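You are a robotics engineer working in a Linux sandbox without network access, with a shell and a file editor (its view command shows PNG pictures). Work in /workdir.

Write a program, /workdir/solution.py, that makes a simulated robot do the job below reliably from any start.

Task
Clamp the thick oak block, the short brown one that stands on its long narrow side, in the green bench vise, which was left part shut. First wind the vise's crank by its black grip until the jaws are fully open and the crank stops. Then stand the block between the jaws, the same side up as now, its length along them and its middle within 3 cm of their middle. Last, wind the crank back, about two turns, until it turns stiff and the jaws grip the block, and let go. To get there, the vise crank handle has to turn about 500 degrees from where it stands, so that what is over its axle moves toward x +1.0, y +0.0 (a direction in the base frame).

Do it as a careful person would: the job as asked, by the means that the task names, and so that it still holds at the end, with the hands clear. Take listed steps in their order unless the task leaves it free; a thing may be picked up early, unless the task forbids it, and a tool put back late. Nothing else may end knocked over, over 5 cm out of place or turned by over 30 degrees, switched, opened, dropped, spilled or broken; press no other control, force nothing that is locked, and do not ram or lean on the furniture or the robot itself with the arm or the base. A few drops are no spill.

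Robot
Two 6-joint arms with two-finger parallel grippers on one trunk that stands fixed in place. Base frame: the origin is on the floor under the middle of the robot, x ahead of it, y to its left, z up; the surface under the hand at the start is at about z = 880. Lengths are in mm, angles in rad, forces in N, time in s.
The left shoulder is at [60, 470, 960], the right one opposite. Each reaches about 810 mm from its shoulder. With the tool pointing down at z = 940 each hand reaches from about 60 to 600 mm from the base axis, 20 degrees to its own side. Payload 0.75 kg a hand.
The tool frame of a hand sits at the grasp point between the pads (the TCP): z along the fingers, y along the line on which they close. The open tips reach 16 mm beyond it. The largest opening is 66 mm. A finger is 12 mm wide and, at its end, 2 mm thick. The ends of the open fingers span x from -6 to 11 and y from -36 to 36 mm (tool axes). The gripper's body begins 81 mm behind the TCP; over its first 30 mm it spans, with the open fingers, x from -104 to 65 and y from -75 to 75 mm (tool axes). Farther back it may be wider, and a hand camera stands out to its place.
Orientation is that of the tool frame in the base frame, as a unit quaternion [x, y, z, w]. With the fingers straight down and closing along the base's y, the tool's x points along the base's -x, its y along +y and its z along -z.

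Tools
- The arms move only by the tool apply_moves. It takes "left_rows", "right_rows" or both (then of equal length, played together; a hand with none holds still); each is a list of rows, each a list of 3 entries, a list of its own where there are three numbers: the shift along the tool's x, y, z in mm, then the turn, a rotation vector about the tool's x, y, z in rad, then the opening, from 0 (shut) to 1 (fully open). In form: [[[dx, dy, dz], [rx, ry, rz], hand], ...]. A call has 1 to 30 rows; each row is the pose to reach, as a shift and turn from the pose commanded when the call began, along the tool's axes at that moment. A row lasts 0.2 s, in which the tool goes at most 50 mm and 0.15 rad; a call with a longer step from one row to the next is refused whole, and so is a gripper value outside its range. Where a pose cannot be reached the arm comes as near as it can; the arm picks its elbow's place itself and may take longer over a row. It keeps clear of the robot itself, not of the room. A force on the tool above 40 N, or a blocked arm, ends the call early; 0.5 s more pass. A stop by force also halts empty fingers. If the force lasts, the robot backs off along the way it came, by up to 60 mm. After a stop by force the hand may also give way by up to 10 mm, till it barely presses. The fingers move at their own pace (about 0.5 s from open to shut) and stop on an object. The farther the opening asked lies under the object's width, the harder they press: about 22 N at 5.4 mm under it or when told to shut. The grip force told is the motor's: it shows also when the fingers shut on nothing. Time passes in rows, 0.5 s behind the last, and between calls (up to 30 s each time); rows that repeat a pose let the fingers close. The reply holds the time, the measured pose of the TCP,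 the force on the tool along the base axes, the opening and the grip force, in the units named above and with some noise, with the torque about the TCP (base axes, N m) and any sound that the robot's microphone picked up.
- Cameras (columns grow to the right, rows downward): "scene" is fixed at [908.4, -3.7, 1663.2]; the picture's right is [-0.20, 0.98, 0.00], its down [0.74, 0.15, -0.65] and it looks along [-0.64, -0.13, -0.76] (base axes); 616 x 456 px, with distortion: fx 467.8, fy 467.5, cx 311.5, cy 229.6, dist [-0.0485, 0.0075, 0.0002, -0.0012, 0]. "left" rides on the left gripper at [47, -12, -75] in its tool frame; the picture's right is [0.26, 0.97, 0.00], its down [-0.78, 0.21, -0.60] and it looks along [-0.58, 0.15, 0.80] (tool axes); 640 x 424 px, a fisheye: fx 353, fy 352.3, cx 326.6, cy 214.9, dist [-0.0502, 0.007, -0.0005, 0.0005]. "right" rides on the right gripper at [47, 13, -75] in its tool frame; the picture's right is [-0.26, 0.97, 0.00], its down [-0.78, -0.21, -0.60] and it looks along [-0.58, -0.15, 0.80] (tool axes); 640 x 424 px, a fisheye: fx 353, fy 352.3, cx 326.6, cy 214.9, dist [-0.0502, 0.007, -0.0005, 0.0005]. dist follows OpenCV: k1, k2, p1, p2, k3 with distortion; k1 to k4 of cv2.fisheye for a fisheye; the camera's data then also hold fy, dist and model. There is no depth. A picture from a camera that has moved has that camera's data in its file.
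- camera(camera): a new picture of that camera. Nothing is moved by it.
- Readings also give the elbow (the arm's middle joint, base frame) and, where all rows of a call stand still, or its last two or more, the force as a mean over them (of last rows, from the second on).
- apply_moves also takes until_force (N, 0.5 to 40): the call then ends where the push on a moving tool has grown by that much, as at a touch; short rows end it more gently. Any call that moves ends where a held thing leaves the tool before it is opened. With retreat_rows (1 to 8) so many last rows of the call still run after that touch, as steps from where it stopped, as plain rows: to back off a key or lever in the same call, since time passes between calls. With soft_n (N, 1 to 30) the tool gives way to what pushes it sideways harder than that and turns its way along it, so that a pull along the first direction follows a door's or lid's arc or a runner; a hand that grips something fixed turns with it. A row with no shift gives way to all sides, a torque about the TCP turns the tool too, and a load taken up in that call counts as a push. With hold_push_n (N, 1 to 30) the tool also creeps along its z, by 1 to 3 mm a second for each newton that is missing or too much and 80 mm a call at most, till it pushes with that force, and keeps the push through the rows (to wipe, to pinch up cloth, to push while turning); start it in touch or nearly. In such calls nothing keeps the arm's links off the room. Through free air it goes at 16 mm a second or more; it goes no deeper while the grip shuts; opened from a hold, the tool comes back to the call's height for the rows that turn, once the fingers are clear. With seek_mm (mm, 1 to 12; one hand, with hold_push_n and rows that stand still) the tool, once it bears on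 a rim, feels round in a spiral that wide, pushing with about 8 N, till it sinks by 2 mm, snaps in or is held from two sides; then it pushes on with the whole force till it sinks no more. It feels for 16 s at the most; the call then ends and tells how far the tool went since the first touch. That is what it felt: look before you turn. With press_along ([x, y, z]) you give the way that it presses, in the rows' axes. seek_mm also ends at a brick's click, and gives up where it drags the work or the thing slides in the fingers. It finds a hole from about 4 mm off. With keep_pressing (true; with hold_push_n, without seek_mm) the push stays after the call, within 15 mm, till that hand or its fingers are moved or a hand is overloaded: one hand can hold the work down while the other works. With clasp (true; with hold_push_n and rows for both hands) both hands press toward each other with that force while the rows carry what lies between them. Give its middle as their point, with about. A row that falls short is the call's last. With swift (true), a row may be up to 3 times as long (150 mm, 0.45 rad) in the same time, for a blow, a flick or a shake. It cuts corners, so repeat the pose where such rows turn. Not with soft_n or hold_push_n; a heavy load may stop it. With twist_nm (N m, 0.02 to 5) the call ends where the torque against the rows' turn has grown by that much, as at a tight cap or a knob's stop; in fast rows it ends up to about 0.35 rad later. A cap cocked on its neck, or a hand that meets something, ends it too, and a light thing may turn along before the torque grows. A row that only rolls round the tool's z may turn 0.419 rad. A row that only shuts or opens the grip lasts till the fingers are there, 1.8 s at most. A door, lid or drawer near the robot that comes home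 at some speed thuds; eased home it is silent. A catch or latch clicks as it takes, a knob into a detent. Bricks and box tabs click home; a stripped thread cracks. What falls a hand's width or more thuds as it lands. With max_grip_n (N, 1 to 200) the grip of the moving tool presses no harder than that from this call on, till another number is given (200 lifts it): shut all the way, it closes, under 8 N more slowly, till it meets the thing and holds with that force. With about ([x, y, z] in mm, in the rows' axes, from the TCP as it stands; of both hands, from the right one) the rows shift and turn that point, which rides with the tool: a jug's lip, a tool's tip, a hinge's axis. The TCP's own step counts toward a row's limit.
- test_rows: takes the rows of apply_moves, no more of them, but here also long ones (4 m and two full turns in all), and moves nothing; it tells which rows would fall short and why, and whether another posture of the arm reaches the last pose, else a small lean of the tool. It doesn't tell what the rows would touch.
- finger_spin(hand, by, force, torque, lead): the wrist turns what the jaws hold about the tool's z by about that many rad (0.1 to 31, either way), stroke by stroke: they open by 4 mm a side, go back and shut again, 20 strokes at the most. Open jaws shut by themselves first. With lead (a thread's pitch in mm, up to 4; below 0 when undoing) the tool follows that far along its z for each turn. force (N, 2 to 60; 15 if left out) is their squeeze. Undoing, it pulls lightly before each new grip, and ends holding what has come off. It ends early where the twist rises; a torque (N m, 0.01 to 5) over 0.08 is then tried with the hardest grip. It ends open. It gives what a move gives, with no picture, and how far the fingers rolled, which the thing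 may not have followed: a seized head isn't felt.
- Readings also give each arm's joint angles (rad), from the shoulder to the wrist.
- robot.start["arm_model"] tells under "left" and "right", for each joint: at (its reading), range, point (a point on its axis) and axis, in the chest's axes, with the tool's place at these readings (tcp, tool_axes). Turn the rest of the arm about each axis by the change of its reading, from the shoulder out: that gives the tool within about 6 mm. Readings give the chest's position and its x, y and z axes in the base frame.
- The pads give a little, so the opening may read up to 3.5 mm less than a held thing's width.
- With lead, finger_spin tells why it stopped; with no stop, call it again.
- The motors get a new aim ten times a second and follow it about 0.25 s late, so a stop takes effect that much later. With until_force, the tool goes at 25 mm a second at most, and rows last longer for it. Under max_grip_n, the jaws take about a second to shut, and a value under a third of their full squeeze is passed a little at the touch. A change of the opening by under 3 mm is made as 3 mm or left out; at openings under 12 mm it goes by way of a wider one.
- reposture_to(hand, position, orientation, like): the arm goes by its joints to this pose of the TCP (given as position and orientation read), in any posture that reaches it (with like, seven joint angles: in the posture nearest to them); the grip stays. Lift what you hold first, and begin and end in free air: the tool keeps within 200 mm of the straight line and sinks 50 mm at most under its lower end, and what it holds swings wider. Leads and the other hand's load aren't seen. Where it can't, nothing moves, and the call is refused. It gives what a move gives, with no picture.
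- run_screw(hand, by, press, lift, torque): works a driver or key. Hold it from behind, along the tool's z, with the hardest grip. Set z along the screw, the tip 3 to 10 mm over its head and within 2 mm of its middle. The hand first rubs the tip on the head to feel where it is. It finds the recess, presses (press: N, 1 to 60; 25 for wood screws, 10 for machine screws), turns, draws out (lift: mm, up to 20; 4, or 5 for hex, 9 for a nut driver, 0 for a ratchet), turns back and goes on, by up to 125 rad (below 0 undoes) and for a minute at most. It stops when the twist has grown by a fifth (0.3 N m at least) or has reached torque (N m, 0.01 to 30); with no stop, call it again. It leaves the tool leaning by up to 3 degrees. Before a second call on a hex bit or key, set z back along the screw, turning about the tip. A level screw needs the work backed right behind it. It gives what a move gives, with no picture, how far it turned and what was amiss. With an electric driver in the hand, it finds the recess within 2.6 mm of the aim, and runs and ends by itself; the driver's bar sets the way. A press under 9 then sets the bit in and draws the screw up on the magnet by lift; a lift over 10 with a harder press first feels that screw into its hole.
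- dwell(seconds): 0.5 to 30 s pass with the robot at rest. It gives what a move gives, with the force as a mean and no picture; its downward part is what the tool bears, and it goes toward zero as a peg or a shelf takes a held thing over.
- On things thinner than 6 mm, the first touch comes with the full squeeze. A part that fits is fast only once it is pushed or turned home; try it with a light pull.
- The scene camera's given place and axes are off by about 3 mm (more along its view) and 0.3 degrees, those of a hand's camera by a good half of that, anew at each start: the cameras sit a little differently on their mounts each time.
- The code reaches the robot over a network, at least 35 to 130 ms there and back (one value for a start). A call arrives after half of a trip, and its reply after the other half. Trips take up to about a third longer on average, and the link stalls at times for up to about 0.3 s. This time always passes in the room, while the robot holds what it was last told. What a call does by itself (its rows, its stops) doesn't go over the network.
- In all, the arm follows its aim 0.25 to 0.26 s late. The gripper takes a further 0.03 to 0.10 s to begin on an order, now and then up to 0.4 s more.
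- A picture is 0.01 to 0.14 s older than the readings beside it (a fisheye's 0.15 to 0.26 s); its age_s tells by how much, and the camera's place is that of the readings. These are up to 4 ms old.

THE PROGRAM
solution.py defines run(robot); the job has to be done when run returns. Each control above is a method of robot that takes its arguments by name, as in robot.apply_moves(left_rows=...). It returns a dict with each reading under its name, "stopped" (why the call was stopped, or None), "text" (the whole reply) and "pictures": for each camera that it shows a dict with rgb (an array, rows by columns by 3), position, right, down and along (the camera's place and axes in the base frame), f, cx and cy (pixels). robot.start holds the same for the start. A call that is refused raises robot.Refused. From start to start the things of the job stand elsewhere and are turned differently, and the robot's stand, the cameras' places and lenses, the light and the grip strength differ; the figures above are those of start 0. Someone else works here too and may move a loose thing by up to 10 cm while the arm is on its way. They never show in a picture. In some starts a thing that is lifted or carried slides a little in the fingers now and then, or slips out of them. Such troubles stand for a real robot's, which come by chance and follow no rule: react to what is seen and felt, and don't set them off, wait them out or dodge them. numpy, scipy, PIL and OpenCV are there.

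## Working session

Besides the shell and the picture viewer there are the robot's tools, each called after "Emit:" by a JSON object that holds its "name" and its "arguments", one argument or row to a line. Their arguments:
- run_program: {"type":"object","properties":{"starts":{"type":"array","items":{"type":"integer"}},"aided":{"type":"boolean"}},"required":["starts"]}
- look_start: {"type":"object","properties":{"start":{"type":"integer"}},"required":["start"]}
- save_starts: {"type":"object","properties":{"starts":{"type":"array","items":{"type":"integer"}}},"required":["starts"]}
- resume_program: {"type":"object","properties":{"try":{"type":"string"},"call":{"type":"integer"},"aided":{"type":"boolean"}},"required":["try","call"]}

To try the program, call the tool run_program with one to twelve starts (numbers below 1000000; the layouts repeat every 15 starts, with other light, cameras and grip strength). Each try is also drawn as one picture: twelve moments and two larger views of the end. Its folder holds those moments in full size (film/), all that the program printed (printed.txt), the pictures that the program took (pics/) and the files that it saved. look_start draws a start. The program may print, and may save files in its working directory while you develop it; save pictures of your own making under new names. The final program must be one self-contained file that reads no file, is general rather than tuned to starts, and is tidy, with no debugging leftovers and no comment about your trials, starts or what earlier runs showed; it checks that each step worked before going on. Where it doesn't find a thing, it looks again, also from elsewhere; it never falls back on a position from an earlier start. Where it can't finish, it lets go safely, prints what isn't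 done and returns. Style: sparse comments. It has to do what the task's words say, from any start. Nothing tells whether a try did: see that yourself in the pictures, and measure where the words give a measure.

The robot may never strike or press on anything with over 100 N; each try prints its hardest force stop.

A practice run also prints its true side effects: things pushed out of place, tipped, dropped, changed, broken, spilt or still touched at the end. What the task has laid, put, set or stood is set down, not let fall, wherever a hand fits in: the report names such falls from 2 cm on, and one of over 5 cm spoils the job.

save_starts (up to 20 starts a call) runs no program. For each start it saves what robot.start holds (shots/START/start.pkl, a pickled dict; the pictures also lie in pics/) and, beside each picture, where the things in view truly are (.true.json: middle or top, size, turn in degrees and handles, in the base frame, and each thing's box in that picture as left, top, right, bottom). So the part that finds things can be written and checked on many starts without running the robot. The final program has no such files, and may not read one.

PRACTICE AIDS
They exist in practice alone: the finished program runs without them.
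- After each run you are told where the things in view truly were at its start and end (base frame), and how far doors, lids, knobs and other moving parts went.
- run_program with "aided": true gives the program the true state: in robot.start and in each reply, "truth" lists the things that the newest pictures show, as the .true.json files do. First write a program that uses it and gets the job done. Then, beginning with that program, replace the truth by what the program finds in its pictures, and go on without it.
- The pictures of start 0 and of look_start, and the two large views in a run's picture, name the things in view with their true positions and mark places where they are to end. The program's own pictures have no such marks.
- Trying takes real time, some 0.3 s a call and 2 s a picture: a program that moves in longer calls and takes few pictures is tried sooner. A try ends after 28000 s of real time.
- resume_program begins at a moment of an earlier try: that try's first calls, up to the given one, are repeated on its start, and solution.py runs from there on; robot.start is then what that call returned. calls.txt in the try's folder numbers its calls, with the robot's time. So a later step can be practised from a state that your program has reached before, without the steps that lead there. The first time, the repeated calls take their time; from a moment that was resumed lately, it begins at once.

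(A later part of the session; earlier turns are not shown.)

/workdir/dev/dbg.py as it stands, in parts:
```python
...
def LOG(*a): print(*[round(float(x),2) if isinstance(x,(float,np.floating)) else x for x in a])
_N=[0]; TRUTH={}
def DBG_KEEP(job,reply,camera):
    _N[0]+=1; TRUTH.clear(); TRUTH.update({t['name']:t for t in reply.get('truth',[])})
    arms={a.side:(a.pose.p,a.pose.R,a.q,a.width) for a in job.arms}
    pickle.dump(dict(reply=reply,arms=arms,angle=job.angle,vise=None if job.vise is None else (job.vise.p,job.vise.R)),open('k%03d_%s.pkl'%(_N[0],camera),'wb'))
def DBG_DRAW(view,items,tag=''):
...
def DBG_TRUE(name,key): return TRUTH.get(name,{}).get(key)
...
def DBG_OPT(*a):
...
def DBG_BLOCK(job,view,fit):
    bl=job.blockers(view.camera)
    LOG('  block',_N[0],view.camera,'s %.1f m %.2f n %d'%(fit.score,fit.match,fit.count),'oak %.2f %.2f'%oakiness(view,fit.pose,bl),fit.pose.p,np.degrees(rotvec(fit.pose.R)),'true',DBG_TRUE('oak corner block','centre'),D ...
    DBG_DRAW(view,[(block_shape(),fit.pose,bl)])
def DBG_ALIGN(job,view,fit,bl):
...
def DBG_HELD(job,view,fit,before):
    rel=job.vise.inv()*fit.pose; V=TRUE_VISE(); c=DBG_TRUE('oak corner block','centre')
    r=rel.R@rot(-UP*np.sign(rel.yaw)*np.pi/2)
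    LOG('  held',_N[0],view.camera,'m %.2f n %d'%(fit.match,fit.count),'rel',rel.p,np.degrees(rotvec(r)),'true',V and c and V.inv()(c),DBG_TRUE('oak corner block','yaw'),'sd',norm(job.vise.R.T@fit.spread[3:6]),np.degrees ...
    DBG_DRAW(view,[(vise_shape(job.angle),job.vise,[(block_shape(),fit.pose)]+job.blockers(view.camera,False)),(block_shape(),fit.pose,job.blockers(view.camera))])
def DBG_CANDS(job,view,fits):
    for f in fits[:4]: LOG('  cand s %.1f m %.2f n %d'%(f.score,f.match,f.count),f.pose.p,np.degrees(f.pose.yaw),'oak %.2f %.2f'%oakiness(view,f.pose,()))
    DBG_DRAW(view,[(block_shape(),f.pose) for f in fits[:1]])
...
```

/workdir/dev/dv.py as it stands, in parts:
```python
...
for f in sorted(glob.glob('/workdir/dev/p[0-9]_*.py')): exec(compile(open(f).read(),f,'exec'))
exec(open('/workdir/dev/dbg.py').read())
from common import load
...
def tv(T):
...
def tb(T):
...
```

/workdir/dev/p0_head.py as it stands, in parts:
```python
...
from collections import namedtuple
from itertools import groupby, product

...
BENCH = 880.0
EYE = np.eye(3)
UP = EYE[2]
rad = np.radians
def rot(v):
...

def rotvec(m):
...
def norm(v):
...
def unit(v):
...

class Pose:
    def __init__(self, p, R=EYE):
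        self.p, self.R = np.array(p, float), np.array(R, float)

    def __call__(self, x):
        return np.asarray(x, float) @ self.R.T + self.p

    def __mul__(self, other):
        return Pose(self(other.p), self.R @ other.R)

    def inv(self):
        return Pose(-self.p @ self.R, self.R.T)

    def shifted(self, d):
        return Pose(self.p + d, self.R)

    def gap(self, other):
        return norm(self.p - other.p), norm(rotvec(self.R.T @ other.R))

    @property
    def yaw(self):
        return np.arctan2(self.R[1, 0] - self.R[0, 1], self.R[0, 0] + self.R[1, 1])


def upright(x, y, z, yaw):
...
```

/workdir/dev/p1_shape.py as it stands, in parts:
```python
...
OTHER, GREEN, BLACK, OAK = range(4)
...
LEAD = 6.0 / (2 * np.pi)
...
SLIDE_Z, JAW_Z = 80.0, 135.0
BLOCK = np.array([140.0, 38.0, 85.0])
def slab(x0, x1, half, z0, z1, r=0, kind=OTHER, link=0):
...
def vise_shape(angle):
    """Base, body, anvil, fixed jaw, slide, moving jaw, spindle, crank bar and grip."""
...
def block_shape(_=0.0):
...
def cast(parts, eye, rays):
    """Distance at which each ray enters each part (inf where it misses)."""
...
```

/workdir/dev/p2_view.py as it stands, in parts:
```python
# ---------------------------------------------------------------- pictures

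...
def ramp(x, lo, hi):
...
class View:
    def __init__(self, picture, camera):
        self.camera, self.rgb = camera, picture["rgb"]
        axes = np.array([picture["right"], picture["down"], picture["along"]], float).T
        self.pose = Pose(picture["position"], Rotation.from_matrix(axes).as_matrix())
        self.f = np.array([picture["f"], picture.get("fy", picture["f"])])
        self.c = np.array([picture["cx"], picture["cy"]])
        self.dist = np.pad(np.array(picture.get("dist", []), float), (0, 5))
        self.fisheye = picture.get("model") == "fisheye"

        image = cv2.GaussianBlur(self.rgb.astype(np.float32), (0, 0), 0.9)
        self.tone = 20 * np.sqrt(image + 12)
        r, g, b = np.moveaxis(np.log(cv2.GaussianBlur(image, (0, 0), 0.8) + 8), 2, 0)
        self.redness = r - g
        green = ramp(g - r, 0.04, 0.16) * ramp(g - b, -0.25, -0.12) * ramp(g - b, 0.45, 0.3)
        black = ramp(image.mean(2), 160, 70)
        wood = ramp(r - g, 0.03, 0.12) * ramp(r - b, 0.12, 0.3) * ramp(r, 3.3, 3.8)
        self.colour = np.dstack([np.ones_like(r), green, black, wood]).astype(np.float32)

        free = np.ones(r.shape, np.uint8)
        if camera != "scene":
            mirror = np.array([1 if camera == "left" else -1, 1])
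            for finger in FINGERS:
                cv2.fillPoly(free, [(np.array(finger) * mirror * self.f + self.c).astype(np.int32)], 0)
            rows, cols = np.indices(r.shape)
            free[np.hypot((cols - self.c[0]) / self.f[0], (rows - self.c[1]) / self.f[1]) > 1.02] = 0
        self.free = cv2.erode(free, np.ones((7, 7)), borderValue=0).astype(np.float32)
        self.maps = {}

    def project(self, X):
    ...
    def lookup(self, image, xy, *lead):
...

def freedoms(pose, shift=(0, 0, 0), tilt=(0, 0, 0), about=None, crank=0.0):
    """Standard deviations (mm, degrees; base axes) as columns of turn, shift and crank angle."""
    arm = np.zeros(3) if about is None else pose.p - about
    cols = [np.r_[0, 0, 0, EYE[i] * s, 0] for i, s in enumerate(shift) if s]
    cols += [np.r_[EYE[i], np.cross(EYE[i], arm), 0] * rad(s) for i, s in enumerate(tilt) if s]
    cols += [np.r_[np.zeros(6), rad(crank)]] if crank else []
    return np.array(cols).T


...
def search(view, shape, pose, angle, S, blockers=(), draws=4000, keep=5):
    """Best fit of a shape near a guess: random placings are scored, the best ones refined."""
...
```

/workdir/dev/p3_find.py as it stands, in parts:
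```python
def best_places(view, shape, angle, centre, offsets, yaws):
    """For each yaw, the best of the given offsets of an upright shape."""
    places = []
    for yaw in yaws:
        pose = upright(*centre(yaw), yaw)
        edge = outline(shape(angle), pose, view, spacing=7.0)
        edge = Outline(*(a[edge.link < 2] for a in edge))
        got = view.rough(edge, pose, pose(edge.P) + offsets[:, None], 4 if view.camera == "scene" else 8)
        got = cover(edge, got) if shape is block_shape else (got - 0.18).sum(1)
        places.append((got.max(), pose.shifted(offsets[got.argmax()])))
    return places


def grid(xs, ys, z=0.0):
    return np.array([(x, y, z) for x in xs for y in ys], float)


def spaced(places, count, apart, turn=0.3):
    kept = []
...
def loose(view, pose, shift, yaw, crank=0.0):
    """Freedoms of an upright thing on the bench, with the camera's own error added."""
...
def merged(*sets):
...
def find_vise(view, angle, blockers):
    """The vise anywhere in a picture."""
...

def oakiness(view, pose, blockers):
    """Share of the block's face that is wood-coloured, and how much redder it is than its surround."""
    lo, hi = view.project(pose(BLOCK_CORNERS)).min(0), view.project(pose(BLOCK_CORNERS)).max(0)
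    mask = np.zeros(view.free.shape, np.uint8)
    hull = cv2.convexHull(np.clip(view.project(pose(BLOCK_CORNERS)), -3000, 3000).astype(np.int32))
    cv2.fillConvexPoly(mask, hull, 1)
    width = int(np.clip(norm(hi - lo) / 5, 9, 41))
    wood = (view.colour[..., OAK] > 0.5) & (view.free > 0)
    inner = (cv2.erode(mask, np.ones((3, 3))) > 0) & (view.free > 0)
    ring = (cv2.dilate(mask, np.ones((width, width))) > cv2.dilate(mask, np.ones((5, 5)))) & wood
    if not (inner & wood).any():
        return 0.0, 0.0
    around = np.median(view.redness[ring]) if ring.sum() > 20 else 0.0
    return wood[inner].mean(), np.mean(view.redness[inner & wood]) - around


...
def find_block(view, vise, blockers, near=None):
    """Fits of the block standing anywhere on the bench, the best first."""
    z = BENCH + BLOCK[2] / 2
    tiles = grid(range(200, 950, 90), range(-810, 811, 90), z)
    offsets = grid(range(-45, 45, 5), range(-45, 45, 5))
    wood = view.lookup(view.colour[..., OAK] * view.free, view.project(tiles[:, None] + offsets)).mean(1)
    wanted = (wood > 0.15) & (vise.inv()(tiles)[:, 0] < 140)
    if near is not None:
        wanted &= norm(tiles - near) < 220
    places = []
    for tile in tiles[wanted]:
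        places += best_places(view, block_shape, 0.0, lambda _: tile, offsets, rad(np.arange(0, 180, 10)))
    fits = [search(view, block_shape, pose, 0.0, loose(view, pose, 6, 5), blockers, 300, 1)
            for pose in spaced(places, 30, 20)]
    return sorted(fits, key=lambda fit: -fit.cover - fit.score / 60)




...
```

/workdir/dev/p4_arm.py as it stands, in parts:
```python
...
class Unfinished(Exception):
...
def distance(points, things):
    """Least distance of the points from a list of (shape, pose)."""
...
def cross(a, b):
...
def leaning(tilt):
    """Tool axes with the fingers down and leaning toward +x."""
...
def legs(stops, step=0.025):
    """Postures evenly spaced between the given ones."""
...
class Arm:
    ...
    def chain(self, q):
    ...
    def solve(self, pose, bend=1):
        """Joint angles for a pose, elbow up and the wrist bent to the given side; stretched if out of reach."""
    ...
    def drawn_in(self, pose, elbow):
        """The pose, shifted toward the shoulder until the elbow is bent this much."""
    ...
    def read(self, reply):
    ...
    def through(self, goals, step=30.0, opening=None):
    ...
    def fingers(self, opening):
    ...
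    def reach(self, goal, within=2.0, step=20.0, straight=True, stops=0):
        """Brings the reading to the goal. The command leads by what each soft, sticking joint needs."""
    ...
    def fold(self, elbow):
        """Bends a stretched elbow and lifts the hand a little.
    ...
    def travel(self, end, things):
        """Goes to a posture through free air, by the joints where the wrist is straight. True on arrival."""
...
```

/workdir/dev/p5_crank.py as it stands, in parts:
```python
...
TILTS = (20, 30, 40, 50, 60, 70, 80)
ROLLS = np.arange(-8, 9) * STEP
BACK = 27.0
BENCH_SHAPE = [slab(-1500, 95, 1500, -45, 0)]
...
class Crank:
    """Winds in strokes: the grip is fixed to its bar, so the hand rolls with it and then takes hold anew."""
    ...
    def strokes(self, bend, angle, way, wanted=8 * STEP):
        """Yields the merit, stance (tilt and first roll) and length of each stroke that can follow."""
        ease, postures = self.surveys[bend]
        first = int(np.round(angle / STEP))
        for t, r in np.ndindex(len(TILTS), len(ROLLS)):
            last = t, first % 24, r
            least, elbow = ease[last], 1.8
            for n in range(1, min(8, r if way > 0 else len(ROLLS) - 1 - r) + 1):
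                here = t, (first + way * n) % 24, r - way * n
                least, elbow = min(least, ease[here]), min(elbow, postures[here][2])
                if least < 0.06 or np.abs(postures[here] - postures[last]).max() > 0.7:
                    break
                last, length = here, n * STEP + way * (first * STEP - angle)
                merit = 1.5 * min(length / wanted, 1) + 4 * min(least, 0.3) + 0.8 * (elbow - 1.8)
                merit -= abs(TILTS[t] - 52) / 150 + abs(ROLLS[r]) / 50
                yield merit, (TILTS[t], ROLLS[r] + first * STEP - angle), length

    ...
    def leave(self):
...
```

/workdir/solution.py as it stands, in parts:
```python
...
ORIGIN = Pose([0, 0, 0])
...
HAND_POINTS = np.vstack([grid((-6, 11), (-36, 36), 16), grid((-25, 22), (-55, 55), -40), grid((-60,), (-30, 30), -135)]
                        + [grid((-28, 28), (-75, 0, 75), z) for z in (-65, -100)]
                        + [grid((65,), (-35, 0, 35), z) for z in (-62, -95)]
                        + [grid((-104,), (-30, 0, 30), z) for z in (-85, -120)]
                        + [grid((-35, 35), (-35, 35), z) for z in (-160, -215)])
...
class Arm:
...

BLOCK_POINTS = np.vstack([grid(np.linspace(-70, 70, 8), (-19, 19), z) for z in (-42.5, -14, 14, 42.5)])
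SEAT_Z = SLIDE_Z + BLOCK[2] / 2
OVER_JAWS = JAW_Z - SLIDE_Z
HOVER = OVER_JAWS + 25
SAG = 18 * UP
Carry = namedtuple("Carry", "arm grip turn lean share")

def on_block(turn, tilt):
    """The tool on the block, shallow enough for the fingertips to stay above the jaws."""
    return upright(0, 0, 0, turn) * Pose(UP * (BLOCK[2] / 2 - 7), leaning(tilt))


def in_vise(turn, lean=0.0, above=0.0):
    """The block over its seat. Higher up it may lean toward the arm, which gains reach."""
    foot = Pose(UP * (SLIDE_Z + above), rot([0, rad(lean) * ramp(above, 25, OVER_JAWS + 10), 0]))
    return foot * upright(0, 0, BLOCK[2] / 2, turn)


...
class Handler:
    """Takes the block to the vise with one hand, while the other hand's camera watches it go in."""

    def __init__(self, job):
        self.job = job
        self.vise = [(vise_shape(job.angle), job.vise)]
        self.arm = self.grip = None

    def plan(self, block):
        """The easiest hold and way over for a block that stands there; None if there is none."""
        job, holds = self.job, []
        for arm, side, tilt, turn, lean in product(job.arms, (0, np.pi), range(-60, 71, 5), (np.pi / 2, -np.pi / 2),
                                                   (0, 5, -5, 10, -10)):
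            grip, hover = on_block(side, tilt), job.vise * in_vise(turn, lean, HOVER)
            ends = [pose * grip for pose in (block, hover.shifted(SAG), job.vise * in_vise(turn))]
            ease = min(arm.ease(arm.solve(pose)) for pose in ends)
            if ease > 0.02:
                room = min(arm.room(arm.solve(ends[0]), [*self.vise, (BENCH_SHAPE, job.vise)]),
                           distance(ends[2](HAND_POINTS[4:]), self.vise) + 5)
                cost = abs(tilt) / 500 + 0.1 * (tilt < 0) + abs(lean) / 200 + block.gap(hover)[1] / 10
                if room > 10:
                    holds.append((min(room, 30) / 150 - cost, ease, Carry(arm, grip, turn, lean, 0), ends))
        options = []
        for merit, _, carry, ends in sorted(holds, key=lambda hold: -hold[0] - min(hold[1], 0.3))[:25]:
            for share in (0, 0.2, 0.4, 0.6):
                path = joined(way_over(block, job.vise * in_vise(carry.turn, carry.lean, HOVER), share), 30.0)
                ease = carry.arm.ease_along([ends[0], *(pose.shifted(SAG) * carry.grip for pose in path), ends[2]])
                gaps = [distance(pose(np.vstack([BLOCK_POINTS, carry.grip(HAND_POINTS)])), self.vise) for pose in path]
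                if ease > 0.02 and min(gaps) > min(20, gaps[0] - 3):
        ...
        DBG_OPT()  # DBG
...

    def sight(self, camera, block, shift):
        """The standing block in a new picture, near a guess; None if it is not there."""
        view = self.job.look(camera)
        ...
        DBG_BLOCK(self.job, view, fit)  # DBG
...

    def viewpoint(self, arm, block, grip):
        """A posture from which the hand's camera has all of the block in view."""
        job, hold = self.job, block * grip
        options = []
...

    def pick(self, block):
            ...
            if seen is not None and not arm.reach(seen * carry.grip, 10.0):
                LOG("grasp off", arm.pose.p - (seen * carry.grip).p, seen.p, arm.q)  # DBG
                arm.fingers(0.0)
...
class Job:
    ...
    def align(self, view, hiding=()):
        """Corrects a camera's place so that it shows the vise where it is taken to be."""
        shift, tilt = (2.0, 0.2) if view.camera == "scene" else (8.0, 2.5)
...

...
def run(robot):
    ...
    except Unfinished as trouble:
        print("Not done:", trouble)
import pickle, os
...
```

```bash
cd /workdir/dev; python3 - <<'E'
def sub(f,a,b,n=1):
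    s=open(f).read(); assert a in s,(f,a); open(f,'w').write(s.replace(a,b) if n==0 else s.replace(a,b,n))
sub('p5_crank.py','''                merit = 1.5 * min(length / wanted, 1) + 4 * min(least, 0.3) + 0.8 * (elbow - 1.8)
                merit -= abs(TILTS[t] - 52) / 150 + abs(ROLLS[r]) / 50
''','''                merit = 1.5 * min(length / wanted, 1) + 3 * min(least, 0.3) + 7 * min(least, 0.16) + 0.8 * elbow
                merit -= abs(TILTS[t] - 52) / 150 + ROLLS[r] ** 4 / 60
''')
sub('p2_view.py','''def freedoms(pose, shift=(0, 0, 0), tilt=(0, 0, 0), about=None, crank=0.0):
    """Standard deviations (mm, degrees; base axes) as columns of turn, shift and crank angle."""
    arm = np.zeros(3) if about is None else pose.p - about
    cols = [np.r_[0, 0, 0, EYE[i] * s, 0] for i, s in enumerate(shift) if s]
    cols += [np.r_[EYE[i], np.cross(EYE[i], arm), 0] * rad(s) for i, s in enumerate(tilt) if s]
''','''def freedoms(pose, shift=(0, 0, 0), tilt=(0, 0, 0), about=None, crank=0.0):
    """Standard deviations (mm, degrees; the pose's axes) as columns of turn, shift and crank angle."""
    lever = np.zeros(3) if about is None else pose.p - about
    cols = [np.r_[0, 0, 0, axis * s, 0] for axis, s in zip(pose.R.T, shift) if s]
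    cols += [np.r_[axis, np.cross(axis, lever), 0] * rad(s) for axis, s in zip(pose.R.T, tilt) if s]
''')
sub('p2_view.py','        self.redness = r - g\n','')
s=open('p3_find.py').read()
i=s.index('def oakiness(')
s=s[:i]+'''def woodiness(view, pose, blockers):
    """The share of the block's visible part that has the colour of wood."""
    points = pose(0.8 * BLOCK_POINTS)
    xy, rays = view.project(points), unit(points - view.pose.p)
    seen = view.lookup(view.free, xy) > 0
    for shape, at in blockers:
        seen &= cast(shape, at.inv()(view.pose.p), rays @ at.R).min(0) > norm(points - view.pose.p)
    return np.mean(view.lookup(view.colour[..., OAK], xy[seen]) > 0.5) if seen.any() else 0.0


def find_block(view, vise, blockers):
    """Fits of the block standing anywhere on the bench."""
    tiles = grid(range(200, 950, 90), range(-810, 811, 90), BENCH + BLOCK[2] / 2)
    offsets = grid(range(-45, 45, 5), range(-45, 45, 5))
    wood = view.lookup(view.colour[..., OAK] * view.free, view.project(tiles[:, None] + offsets)).mean(1)
    places = []
    for tile in tiles[(wood > 0.1) & (vise.inv()(tiles)[:, 0] < 140) & (norm(tiles - vise.p) < 700)]:
        places += best_places(view, block_shape, 0.0, lambda _: tile, offsets, rad(np.arange(0, 180, 10)))
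    fits = [search(view, block_shape, pose, 0.0, loose(view, pose, 6, 5), blockers, 300, 1)
            for pose in spaced(places, 30, 20)]
    return [fit for fit in fits if fit.count > 20 and woodiness(view, fit.pose, blockers) > 0.65]


'''
s=s.replace('def best_places(','''BLOCK_POINTS = np.vstack([grid(np.linspace(-70, 70, 8), (-19, 19), z) for z in (-42.5, -14, 14, 42.5)])


def best_places(''',1)
g='''def grid(xs, ys, z=0.0):
    return np.array([(x, y, z) for x in xs for y in ys], float)


'''
s=s.replace(g,'')
open('p3_find.py','w').write(s)
sub('p0_head.py','class Pose:',g+'class Pose:')
E
cat > p6_block.py <<'E'
# ---------------------------------------------------------------- the block

OVER_JAWS = JAW_Z - SLIDE_Z
HOVER = OVER_JAWS + 28
Carry = namedtuple("Carry", "arm grip turn lean share")


def on_block(turn, tilt):
    """The tool on the block, shallow enough for the fingertips to stay above the jaws."""
    return upright(0, 0, 0, turn) * Pose(UP * (BLOCK[2] / 2 - 7), leaning(tilt))


def in_vise(turn, lean=0.0, above=0.0):
    """The block over its seat. Higher up it may lean toward the arm, which gains reach."""
    foot = Pose(UP * (SLIDE_Z + above), rot([0, rad(lean) * ramp(above, 25, OVER_JAWS + 10), 0]))
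    return foot * upright(0, 0, BLOCK[2] / 2, turn)


def way_over(arm, start, hover, share):
    """The tool's stops from the bench to over the vise; it rises over the given share of the way."""
    back = rot((1 - share) * rotvec(start.R @ hover.R.T)[2] * UP)
    via = Pose(hover.p + (1 - share) * (start.p - hover.p) * [1, 1, 0], back @ hover.R)
    elbow = min(0.8, arm.solve(hover)[2])
    return [arm.drawn_in(start.shifted(30 * UP), elbow), arm.drawn_in(via, elbow), hover]


class Handler:
    """Takes the block to the vise with one hand, while the other hand's camera watches it go in."""

    def __init__(self, job):
        self.job = job
        self.carry = self.arm = self.grip = None
        self.trail, self.cameras = [], ["scene"]

    def plan(self, block):
        """The easiest hold and way over for a block that stands there; None if there is none."""
        job, holds = self.job, []
        vise = [(vise_shape(job.angle), job.vise)]
        for arm, side, tilt, turn, lean in product(job.arms, (0, np.pi), range(-70, 71, 5), (np.pi / 2, -np.pi / 2),
                                                   (0, 5, -5, 10, -10)):
            grip, hover = on_block(side, tilt), job.vise * in_vise(turn, lean, HOVER)
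            ends = [pose * grip for pose in (block, hover.shifted(15 * UP), job.vise * in_vise(turn))]
            ease = min(arm.ease(arm.solve(pose)) for pose in ends)
            if ease > 0.02:
                room = min(arm.room(arm.solve(ends[0]), [*vise, (BENCH_SHAPE, job.vise)]),
                           distance(ends[2](HAND_POINTS[4:]), vise) + 5)
                cost = abs(tilt) / 500 + 0.1 * (tilt < 0) + abs(lean) / 200 + block.gap(hover)[1] / 10
                if room > 10:
                    holds.append((min(room, 30) / 150 - cost, ease, Carry(arm, grip, turn, lean, 0)))
        options = []
        for merit, ease, carry in sorted(holds, key=lambda hold: -hold[0] - min(hold[1], 0.35))[:25]:
            arm, grip = carry.arm, carry.grip
            body = np.vstack([grip.inv()(BLOCK_POINTS), HAND_POINTS])
            for share in (0, 0.2, 0.4, 0.6):
                stops = way_over(arm, block * grip, job.vise * in_vise(carry.turn, carry.lean, HOVER) * grip, share)
                postures = [arm.solve(pose) for pose in (block * grip, *stops)]
                path = legs(postures, 0.08)
                least = min(ease, *map(arm.ease, path))
                gaps = [distance(arm.at(q)(body), vise) for q in (postures[0], *path)]
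                tilt = max(np.arccos(min(1, (arm.at(q) * grip.inv()).R[2, 2])) for q in path)
                if least > 0.02 and min(gaps) > min(20, gaps[0] - 3) and tilt < 0.45:
                    options.append((merit + min(least, 0.35) - share / 50, carry._replace(share=share)))
                    DBG_OPT(options[-1][0], arm.side, np.degrees(np.arccos(-grip.R[2, 2])), carry.turn, carry.lean, share, least, min(gaps), np.degrees(tilt))  # DBG
        DBG_OPT()  # DBG
        return max(options, key=lambda option: option[0])[1] if options else None

    def sight(self, camera, block, shift, least):
        """The standing block in a new picture, near a guess; None if it is not there."""
        view, blockers = self.job.look(camera), self.job.blockers(camera)
        fit = search(view, block_shape, block, 0.0, loose(view, block, shift, shift / 2), blockers)
        DBG_BLOCK(self.job, view, fit)  # DBG
        there = fit.count > 30 and fit.match > 0.25 and fit.cover > least and woodiness(view, fit.pose, blockers) > 0.7
        return fit.pose if there else None

    def viewpoint(self, arm, block, grip):
        """A posture from which the hand's camera has all of the block in view."""
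        hold, options = block * grip, []
        for far, turn in product((230, 200, 270), (0, -15, 15, -30, 30, 45)):
            axes = hold.R @ rot([0, rad(turn), 0])
            ray = axes @ arm.mount.R @ unit(np.array([0, -0.25, 1]))
            q = arm.solve(arm.drawn_in(Pose(block.p - far * ray - axes @ arm.mount.p, axes), 0.6))
            if arm.ease(q) > 0.05:
                room = arm.room(q, self.job.obstacles(arm))
                options.append((min(room, 55) - abs(turn) / 5 - abs(far - 230) / 10, tuple(q)))
        return np.array(max(options)[1]) if options else None

    def pick(self, block):
        """Looks at the block from near by and takes hold of it. False if that did not work."""
        job, carry = self.job, self.plan(block)
        if carry is None:
            return False
        arm = carry.arm
        job.park(other=arm)
        if not arm.travel(self.viewpoint(arm, block, carry.grip), job.obstacles(arm)):
            return False
        seen = self.sight(arm.side, block, 14, 0.7)
        if seen is None:
            return False

        def above(height):
            return (seen * carry.grip).shifted(height * UP)

        things = job.obstacles(arm, clutter=False) + [(block_shape(), seen)]
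        if arm.travel(arm.solve(arm.drawn_in(above(65), 0.55)), things):
            for _ in range(3):
                arm.reach(arm.drawn_in(above(33), 0.33), 3, 15.0, stops=2)
                before, seen = seen, self.sight(arm.side, seen, 5, 0.3)
                if seen is None or abs(before.inv()(seen.p)[1]) < 4:
                    break
            if seen is not None and arm.reach(above(12), 3, 10.0) and arm.reach(above(0), 2.5, 10.0):
                LOG("grasp off", arm.pose.p - above(0).p, seen.p, arm.q, "lead", arm.aim.p - arm.pose.p)  # DBG
                self.carry, self.arm, self.grip = carry, arm, seen.inv() * arm.pose
                if abs(arm.pose.p[2] - above(0).p[2]) < 4.5 and arm.fingers(0.0) and self.holding():
                    self.trail = [arm.pose]
                    return True
        LOG("PICK FAILED", arm.width)  # DBG
        self.withdraw(arm, 1.0)
        return False

    def withdraw(self, arm, opening):
        """Opens the hand and lifts it clear of the block."""
        start, self.trail = arm.pose, []
        arm.fingers(opening)
        for height in (30, 60):
            arm.reach(arm.drawn_in(start.shifted(height * UP), min(arm.q[2] - 0.1, 0.6)), 8, 12.0, stops=3)
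        arm.fingers(1.0)

    def holding(self):
        return abs(self.arm.width - BLOCK[1] + 1) < 5

    def held(self):
        return self.arm.pose * self.grip.inv()

    def target(self, above):
        return self.job.vise * in_vise(self.carry.turn, self.carry.lean, above)

    def post(self):
        """Brings the other hand's camera to where it looks along the jaws."""
        job, options = self.job, []
        watcher = next(arm for arm in job.arms if arm is not self.arm)
        centre = job.vise([0, 0, JAW_Z + 5])
        worker = [solid for above in (0, HOVER)
                  for solid in self.arm.solids(self.arm.solve(self.target(above) * self.grip))]
        for bearing, rise, far, roll in product(range(0, 360, 15), (15, 30), (270, 330), range(-180, 180, 30)):
            ray = -job.vise.R @ rot(UP * rad(bearing)) @ rot([0, -rad(rise), 0]) @ EYE[0]
            right = unit(cross(ray, UP))
            axes = np.column_stack([right, cross(ray, right), ray]) @ rot(UP * rad(roll)) @ rot([-0.15, 0, 0])
            eye = Pose(centre - far * ray, axes)
            q = watcher.solve(eye * watcher.mount.inv())
            if watcher.ease(q) > 0.15 and q[2] > 0.9:
                rays = unit(self.target(30)(BLOCK_POINTS[::5]) - eye.p)
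                hidden = np.mean([cast(shape, at.inv()(eye.p), rays @ at.R).min(0) < far - 90 for shape, at in worker])
                askew = abs(abs(np.cos(rad(bearing))) - 0.4)
                options.append((-askew - 4 * hidden - far / 600 - np.abs(q - watcher.q).sum() / 20, tuple(q)))
        things = job.obstacles(watcher)
        free = (np.array(q) for _, q in sorted(options, reverse=True) if watcher.room(np.array(q), things + worker) > 60)
        posted = any(watcher.travel(q, things) for q in islice(free, 3))
        self.cameras = [watcher.side] * posted + ["scene"]
        LOG("post", posted, watcher.pose.p, watcher.q)  # DBG

    def locate(self, block, spread):
        """The block's pose against the vise, both seen in the same pictures; None if no camera shows it."""
        job, found = self.job, None
        for camera in self.cameras:
            view, blockers = job.look(camera), job.blockers(camera)
            if job.align(view, [(block_shape(), block)]):
                fit = search(view, block_shape, block, 0.0, spread, blockers)
                DBG_HELD(job, view, fit, block)  # DBG
                if fit.match > 0.3 and fit.count > 15 and woodiness(view, fit.pose, blockers) > 0.6:
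                    found, block, spread = fit.pose, fit.pose, fit.spread
        return found

    def measure(self, doubt):
        """Corrects the hold by what the cameras show, for the arm's error and for a slide in the fingers."""
        for size in (doubt, 2.5 * doubt):
            block = self.held()
            block = self.locate(block, freedoms(block, size * np.array([6, 4, 5]), size * np.array([2, 4, 2]), self.arm.pose.p))
            if block is not None:
                self.grip = block.inv() * self.arm.pose
                return True
        return False

    def move(self, above, within, stops=3):
        return self.arm.reach(self.target(above) * self.grip, within, 12.0, stops=stops) and self.holding()

    def bring(self):
        """Lifts the block and carries it to over the jaws."""
        arm = self.arm
        if arm.q[2] < 0.78:
            arm.fold(0.85)
            LOG("fold", arm.q, arm.pose.p - self.trail[0].p, arm.force)  # DBG
        for stop in way_over(arm, self.trail[0], self.target(HOVER) * self.grip, self.carry.share):
            arrived = self.holding() and arm.reach(stop, 6, 20.0, straight=False, stops=5)
            LOG("carry", arm.pose.p - stop.p, arm.aim.p - arm.pose.p, arm.q, arm.force, arm.width, DBG_TRUE("oak corner block", "centre"))  # DBG
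            if not (arrived and self.holding()):
                return False
            self.trail.append(stop)
        return True

    def line_up(self, above, doubt):
        for _ in range(6):
            if not self.measure(doubt):
                return False
            off, doubt = (self.held()(BLOCK_POINTS) - self.target(above)(BLOCK_POINTS)) @ self.job.vise.R, 1.0
            LOG("over", above, np.abs(off).max(0))  # DBG
            if (np.abs(off) < [3.2, 8, 6]).all():
                return True
            self.move(above, 1.5)
            if not self.holding():
                return False
        return np.abs(off[:, 0]).max() < 5

    def lower(self):
        """Lets the block down until it bears, and takes the push off again."""
        arm, free, still = self.arm, self.arm.aim, 0
        while still < 2 or arm.aim.p[2] > arm.pose.p[2] - 7:
            before = arm.pose.p[2]
            if not arm.through([arm.aim.shifted(-5 * UP)]) or not self.holding() or before < BENCH + 50:
                return
            free, still = (arm.aim, 0) if before - arm.pose.p[2] > 1.5 else (free, still + 1)
            LOG("lower", self.held().p - self.target(0).p, arm.aim.p - arm.pose.p, arm.force, DBG_TRUE("oak corner block", "centre"))  # DBG
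        arm.through([free])

    def insert(self):
        """Lines the block up with the jaws and stands it on the slide between them."""
        if not (self.line_up(HOVER, 2.0) and self.move(OVER_JAWS + 9, 2) and self.line_up(OVER_JAWS + 9, 1.0)):
            return False
        for above in (OVER_JAWS - 4, 38, 25, 15, 5):
            if not self.move(above, 3, stops=1) or (above == 25 and not self.measure(1.0)):
                return False
            LOG("down", above, self.held().p - self.target(above).p, self.arm.aim.p - self.arm.pose.p, self.arm.force, DBG_TRUE("oak corner block", "centre"))  # DBG
        self.lower()
        self.measure(1.0)
        LOG("seated", self.held().p - self.target(0).p)  # DBG
        return self.holding() and (np.abs(self.job.vise.inv()(self.held().p) - in_vise(0).p) < [8, 18, 10]).all()

    def place(self):
        """Stands the held block in the vise and lets go. If that fails, it goes back on the bench."""
        self.post()
        if self.bring():
            for _ in range(3):
                if self.insert():
                    self.withdraw(self.arm, 0.8)
                    return True
                LOG("INSERT FAILED", self.arm.width)  # DBG
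                if not self.holding():
                    break
                self.move(HOVER, 5)
        self.put_back()
        return False

    def put_back(self):
        if not self.trail:
            return
        arm = self.arm
        LOG("PUT BACK", arm.width)  # DBG
        if self.holding():
            for stop in self.trail[:0:-1] + [arm.drawn_in(self.trail[0].shifted(20 * UP), 0.35)]:
                arm.reach(stop, 5, 15.0, straight=False, stops=3)
            self.lower()
        self.withdraw(arm, 1.0)

    def standing(self):
        """Whether the pictures show the block upright in the middle of the jaws."""
        seat = self.job.vise * in_vise(np.pi / 2)
        block = self.locate(seat, freedoms(seat, (15, 4, 3), (3, 1.5, 2)))
        LOG("standing", block and self.job.vise.inv()(block.p) - in_vise(0).p)  # DBG
        return block is not None and (np.abs(seat.inv()(block.p)) < [25, 10, 9]).all() and block.R[2, 2] > 0.98


E
cat > p8_job.py <<'E'
# ---------------------------------------------------------------- the job

CLUTTER = [slab(-1500, 70, 1500, 0, 90)]
CLAMPED = (50 - BLOCK[1]) / LEAD


class Job:
    def __init__(self, robot):
        self.robot = robot
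        self.arms = [Arm(robot, "left"), Arm(robot, "right")]
        self.angle = rad(500)
        self.vise = self.crank = None
        self.handler = Handler(self)

    def look(self, camera):
        reply = self.robot.camera(camera=camera)
        DBG_KEEP(self, reply, camera)  # DBG
        return View(reply["pictures"][camera], camera)

    def blockers(self, camera, vise=True):
        solids = [solid for arm in self.arms if arm.side != camera for solid in arm.solids()]
        return solids + ([(vise_shape(self.angle), self.vise)] if vise else [])

    def obstacles(self, arm, clutter=True):
        others = [solid for other in self.arms if other is not arm for solid in other.solids()]
        if self.vise is None:
            return [([slab(200, 1500, 1500, BENCH - 45, BENCH + 170)], ORIGIN)] + others
        in_jaws = [slab(-19, 19, 70, SLIDE_Z, SLIDE_Z + BLOCK[2])]
        return [(BENCH_SHAPE + (CLUTTER + in_jaws) * clutter + vise_shape(self.angle), self.vise)] + others

    def align(self, view, hiding=()):
        """Corrects a camera's place so that it shows the vise where it is taken to be."""
        shift, tilt = (3.0, 0.2) if view.camera == "scene" else (9.0, 2.5)
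        S = merged(freedoms(self.vise, [shift] * 3, [tilt] * 3, view.pose.p), freedoms(self.vise, [3] * 3, crank=4))
        blockers = [*self.blockers(view.camera, vise=False), *hiding, (BENCH_SHAPE, self.vise)]
        fit = search(view, vise_shape, self.vise, self.angle, S, blockers)
        DBG_ALIGN(self, view, fit, blockers)  # DBG
        if fit.match < 0.24 or fit.count < 40:
            return False
        view.pose = self.vise * fit.pose.inv() * view.pose
        return True

    def park(self, other=None):
        for arm in self.arms:
            q = arm.solve(Pose(arm.shoulder + [220, 0, 220], leaning(0)))
            if arm is not other and np.abs(arm.q - q).max() > 0.15:
                arm.travel(q, self.obstacles(arm))

    def views(self, places):
        """Yields the scene's picture, and then hand cameras' pictures of the places from high above."""
        self.park()
        yield self.look("scene")
        for place in places:
            arm = min(self.arms, key=lambda arm: norm(arm.shoulder - place))
            x, y, _ = place - arm.shoulder
            axes = rot(UP * np.arctan2(y, x)) @ leaning(0)
            pose = arm.drawn_in(Pose(place - axes @ arm.mount([0, 0, 430]), axes), 0.9)
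            self.park(other=arm)
            if arm.travel(arm.solve(pose), self.obstacles(arm)):
                yield self.look(arm.side)

    def locate_vise(self):
        first, best = View(self.robot.start["pictures"]["scene"], "scene"), None
        for view in chain([first], self.views(grid((450,), (-250, 150, -550, 450), BENCH))):
            fit = find_vise(view, self.angle, self.blockers(view.camera, vise=False))
            if fit is not None and fit.match > 0.3 and (best is None or fit.score > best.score):
                best = fit
            LOG("vise", view.camera, fit and (fit.pose.p, np.degrees(fit.pose.yaw), fit.score, fit.match, fit.count))  # DBG
            if best is not None and best.score > (45 if view is first else 28):
                self.vise = upright(*best.pose.p[:2], BENCH, best.pose.yaw)
                return
        raise Unfinished("the vise was not found")

    def locate_block(self, tried):
        """The likeliest place of the standing block; each failed try there counts against it."""
        places = self.vise(grid((-60,), (-230, 230, -420, 420)))
        found = []
        for view in self.views(sorted((p for p in places if p[0] > 300), key=lambda p: norm(p - self.vise.p))):
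            if view.camera != "scene":
                self.align(view)
            fits = find_block(view, self.vise, self.blockers(view.camera))
            DBG_CANDS(self, view, fits)  # DBG
            for fit in fits:
                block = upright(*fit.pose.p[:2], BENCH + BLOCK[2] / 2, fit.pose.yaw)
                found.append((fit.cover - 0.4 * sum(norm(block.p - other.p) < 30 for other in tried), block))
            if any(merit > 1.4 for merit, _ in found):
                break
        merit, block = max(found, key=lambda item: item[0], default=(0, None))
        if merit < 0.4:
            raise Unfinished("no standing block was found that a hand can take")
        return block

    def load(self):
        """Stands the block in the open vise."""
        handler, tried = self.handler, []
        for _ in range(8):
            tried.append(self.locate_block(tried))
            if handler.pick(tried[-1]):
                tried.pop()
                handler.place()
                if handler.standing():
                    return
        raise Unfinished("the block does not stand in the vise")

    def wind(self, way, due, doubt, trouble):
        self.park(other=self.crank.arm)
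        if not self.crank.wind(way, due, doubt):
            raise Unfinished(trouble)
        LOG("WOUND", np.degrees(self.angle))  # DBG

    def run(self):
        self.locate_vise()
        self.crank = Crank(self)
        self.wind(-1, rad(3), rad(8), "the crank is not at its open stop")
        self.load()
        self.wind(1, CLAMPED + rad(10), rad(25), "the crank did not turn stiff on the block")
        self.handler.cameras = [self.crank.arm.side, "scene"]
        if not self.handler.standing():
            raise Unfinished("the pictures do not show the block in the middle of the jaws")

    def finish(self):
        self.handler.put_back()
        if self.crank is not None:
            self.crank.leave()
        self.park()


def run(robot):
    job = Job(robot)
    try:
        job.run()
    except (Unfinished, robot.Refused) as trouble:
        print("Not done:", trouble)
    else:
        print("The block is clamped in the vise.")
    job.finish()
E
sed -i 's/from itertools import groupby, product/from itertools import chain, groupby, islice, product/' p0_head.py
python3 - <<'E'
def sub(f,a,b,n=1):
    s=open(f).read(); assert a in s,(f,a); open(f,'w').write(s.replace(a,b) if n==0 else s.replace(a,b,n))
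f='/workdir/dev/dbg.py'
sub(f,"""'s %.1f m %.2f n %d'%(fit.score,fit.match,fit.count),'oak %.2f %.2f'%oakiness(view,fit.pose,bl)""","""'s %.1f m %.2f c %.2f n %d'%(fit.score,fit.match,fit.cover,fit.count),'wood %.2f'%woodiness(view,fit.pose,bl)""")
sub(f,"""    for f in fits[:4]: LOG('  cand s %.1f m %.2f n %d'%(f.score,f.match,f.count),f.pose.p,np.degrees(f.pose.yaw),'oak %.2f %.2f'%oakiness(view,f.pose,()))""","""    fits=sorted(fits,key=lambda f:-f.cover)
    for f in fits[:3]: LOG('  cand',_N[0],view.camera,'c %.2f m %.2f n %d'%(f.cover,f.match,f.count),f.pose.p,np.degrees(f.pose.yaw),'true',DBG_TRUE('oak corner block','centre'))""")
sub(f,"'m %.2f n %d'%(fit.match,fit.count),'rel'","'m %.2f c %.2f n %d w %.2f'%(fit.match,fit.cover,fit.count,woodiness(view,fit.pose,job.blockers(view.camera))),'rel'")
sub(f,"""    pickle.dump(dict(reply=reply,arms""","""    pickle.dump(dict(reply={k:v for k,v in reply.items() if k!='arm_model'},arms""")
E
cat > t14.py <<'E'
from dv import *
class Rb: pass
np.set_printoptions(precision=2,linewidth=220)
for s in map(int,sys.argv[1:]):
    st,T=load(s); V,a=tv(T); rb=Rb(); rb.start=st; j=Job(rb); j.vise=V; t=time.time()
    j.angle=0; h=Handler(j); B=tb(T); c=h.plan(B)
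    P=[B*c.grip]+way_over(c.arm,B*c.grip,V*in_vise(c.turn,c.lean,HOVER)*c.grip,c.share)+[V*in_vise(c.turn)*c.grip]
    q=h.viewpoint(c.arm,B,c.grip)
    print(s,B.p,V.p[:2],*[c.arm.solve(p)[[1,2,4]] for p in P],'view',c.arm.at(q).p,'%.1f'%(time.time()-t))
E
OMP_NUM_THREADS=1 python3 t14.py 0 1 2 3 4 5 6 7 > a.txt & OMP_NUM_THREADS=1 python3 t14.py 8 9 10 11 12 13 14 > b.txt; wait; cat a.txt b.txt; ./build.sh
```

```text
plan merit,side,tilt,turn,lean,share,ease,gap 0.51 right 20.0 -1.57 0 0 0.35 29.69 0.35
0 [ 605.  -222.   922.5] [ 370.   -194.67] [0.69 0.9  1.24] [0.69 0.81 1.33] [0.43 0.8  1.6 ] [0.04 1.36 1.51] [0.03 1.65 1.24] view [ 528.86 -226.11 1056.17] 1.8
plan merit,side,tilt,turn,lean,share,ease,gap 0.34 left 50.0 -1.57 5 0 0.28 27.48 5.0
1 [670.  298.  922.5] [399.75 123.25] [0.92 0.68 1.34] [0.8  0.8  1.34] [0.55 0.81 1.44] [0.51 0.87 1.88] [0.56 1.06 1.78] view [ 550.22  291.55 1055.98] 1.7
plan merit,side,tilt,turn,lean,share,ease,gap 0.46 right 45.0 -1.57 0 0 0.36 29.65 2.25
2 [ 710.  -237.   922.5] [ 370.   -194.67] [0.82 0.82 0.81] [0.77 0.82 0.86] [0.52 0.81 1.1 ] [-0.12  1.7   1.19] [-0.08  1.94  0.98] view [ 586.18 -250.24 1044.64] 1.8
plan merit,side,tilt,turn,lean,share,ease,gap 0.45 right 5.0 -1.57 0 0 0.35 1.52 0.05
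3 [ 517.  -362.   922.5] [ 370.   -294.67] [0.35 1.43 1.27] [0.34 1.36 1.36] [0.39 0.82 1.85] [-0.04  1.42  1.69] [-0.06  1.71  1.41] view [ 495.55 -347.82 1103.17] 1.8
plan merit,side,tilt,turn,lean,share,ease,gap 0.48 left 0.0 -1.57 10 0 0.35 25.57 10.0
4 [560.  267.  922.5] [399.75 123.25] [0.7  0.84 1.6 ] [0.67 0.8  1.67] [0.4  0.81 1.76] [0.32 0.94 1.7 ] [0.46 0.99 1.69] view [ 547.28  311.35 1059.91] 1.7
plan merit,side,tilt,turn,lean,share,ease,gap 0.48 right 35.0 -1.57 0 0 0.35 29.63 0.89
5 [ 674.  -245.   922.5] [ 370.   -244.67] [0.75 0.88 0.97] [0.73 0.82 1.04] [0.48 0.81 1.3 ] [-0.2   1.71  1.24] [-0.18  1.97  1.  ] view [ 550.01 -266.65 1055.77] 1.9
plan merit,side,tilt,turn,lean,share,ease,gap 0.48 right 35.0 -1.57 0 0 0.35 29.63 1.41
6 [ 673.  -257.   922.5] [ 370.   -194.67] [0.72 0.93 0.94] [0.72 0.84 1.03] [0.48 0.81 1.29] [-0.07  1.57  1.29] [-0.05  1.83  1.06] view [ 554.14 -275.29 1056.12] 1.8
plan merit,side,tilt,turn,lean,share,ease,gap 0.52 right 15.0 -1.57 0 0 0.35 29.66 0.25
7 [ 602.  -231.   922.5] [ 370.   -194.67] [0.74 0.81 1.36] [0.68 0.81 1.42] [0.42 0.8  1.69] [0.08 1.29 1.59] [0.06 1.59 1.31] view [ 518.83 -242.74 1059.64] 1.9
plan merit,side,tilt,turn,lean,share,ease,gap 0.54 right 5.0 -1.57 0 0 0.35 18.47 0.04
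8 [ 534.  -333.   922.5] [ 370.   -294.67] [0.44 1.3  1.32] [0.42 1.22 1.41] [0.4  0.8  1.85] [-0.04  1.42  1.69] [-0.06  1.71  1.41] view [ 514.2  -324.47 1064.38] 1.8
plan merit,side,tilt,turn,lean,share,ease,gap 0.49 right 30.0 -1.57 0 0 0.35 29.67 0.7
9 [ 638.  -211.   922.5] [ 370.   -194.67] [0.73 0.88 1.07] [0.72 0.8  1.16] [0.46 0.8  1.42] [-0.04  1.5   1.36] [-0.03  1.77  1.11] view [ 561.67 -203.08 1044.83] 1.8
plan merit,side,tilt,turn,lean,share,ease,gap 0.47 right 40.0 -1.57 0 0 0.35 29.68 0.86
10 [ 663.  -176.   922.5] [ 420.   -144.67] [0.81 0.8  0.96] [0.75 0.81 1.  ] [0.49 0.82 1.24] [0.14 1.35 1.26] [0.15 1.61 1.04] view [ 539.7  -202.34 1050.95] 1.7
plan merit,side,tilt,turn,lean,share,ease,gap 0.42 left 30.0 -1.57 10 0 0.35 26.52 10.0
11 [602.  257.  922.5] [399.75 123.25] [0.76 0.82 1.44] [0.72 0.8  1.49] [0.46 0.82 1.56] [0.37 0.97 1.74] [0.5  1.01 1.73] view [ 522.32  251.07 1059.91] 1.7
plan merit,side,tilt,turn,lean,share,ease,gap 0.49 right 30.0 -1.57 0 0 0.35 29.68 0.75
12 [ 664.  -274.   922.5] [ 420.   -194.67] [0.71 0.91 1.03] [0.71 0.81 1.13] [0.45 0.81 1.39] [0.07 1.37 1.34] [0.08 1.64 1.09] view [ 541.11 -294.89 1059.5 ] 1.7
plan merit,side,tilt,turn,lean,share,ease,gap 0.45 right 50.0 -1.57 0 0 0.35 29.67 2.59
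13 [ 714.  -218.   922.5] [ 370.   -194.67] [0.84 0.84 0.73] [0.8  0.8  0.79] [0.55 0.8  1.01] [-0.14  1.76  1.14] [-0.09  1.99  0.97] view [ 547.18 -260.63 1056.11] 1.9
plan merit,side,tilt,turn,lean,share,ease,gap 0.27 left 55.0 -1.57 10 0 0.26 26.49 10.0
14 [668.  282.  922.5] [469.75 123.25] [0.95 0.67 1.35] [0.85 0.76 1.36] [0.61 0.75 1.4 ] [0.62 0.75 1.78] [0.75 0.77 1.78] view [ 552.38  269.46 1050.97] 1.2
1451 ../solution.py
```

```bash
cd /workdir; ls; ls dev; cat dev/build.sh; wc -l dev/p*.py dev/dbg.py solution.py
```

```text
dev
dev_bak1
dev_bak2
m2.py
pics
runs
shots
solution.py
start0
summ.py
a.txt
b.txt
build.sh
cal.py
col.py
common.py
dbg.py
dims.pkl
dv.py
e1.py
e2.py
kin.py
mont.py
mot.py
p0_head.py
p1_shape.py
p2_view.py
p3_find.py
p4_arm.py
p5_crank.py
p6_block.py
p8_job.py
rect.py
t1.py
t10.py
t11.py
t12.py
t13.py
t14.py
t15.py
t16.py
t17.py
t18.py
t2.py
t3.py
t4.py
t5.py
t6.py
t7.py
t8.py
t9.py
x1.py
x2.py
x3.py
#!/bin/bash
cd /workdir/dev
if [ "$1" = final ]; then cat p[0-9]_*.py | grep -v '# DBG$' > ../solution.py
else cat p[0-9]_*.py dbg.py $1 > ../solution.py; fi
python3 -m py_compile ../solution.py && wc -l ../solution.py; rm -rf ../__pycache__
    62 dev/p0_head.py
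   133 dev/p1_shape.py
   216 dev/p2_view.py
    77 dev/p3_find.py
   272 dev/p4_arm.py
   219 dev/p5_crank.py
   270 dev/p6_block.py
   136 dev/p8_job.py
    66 dev/dbg.py
  1451 solution.py
  2902 total
```

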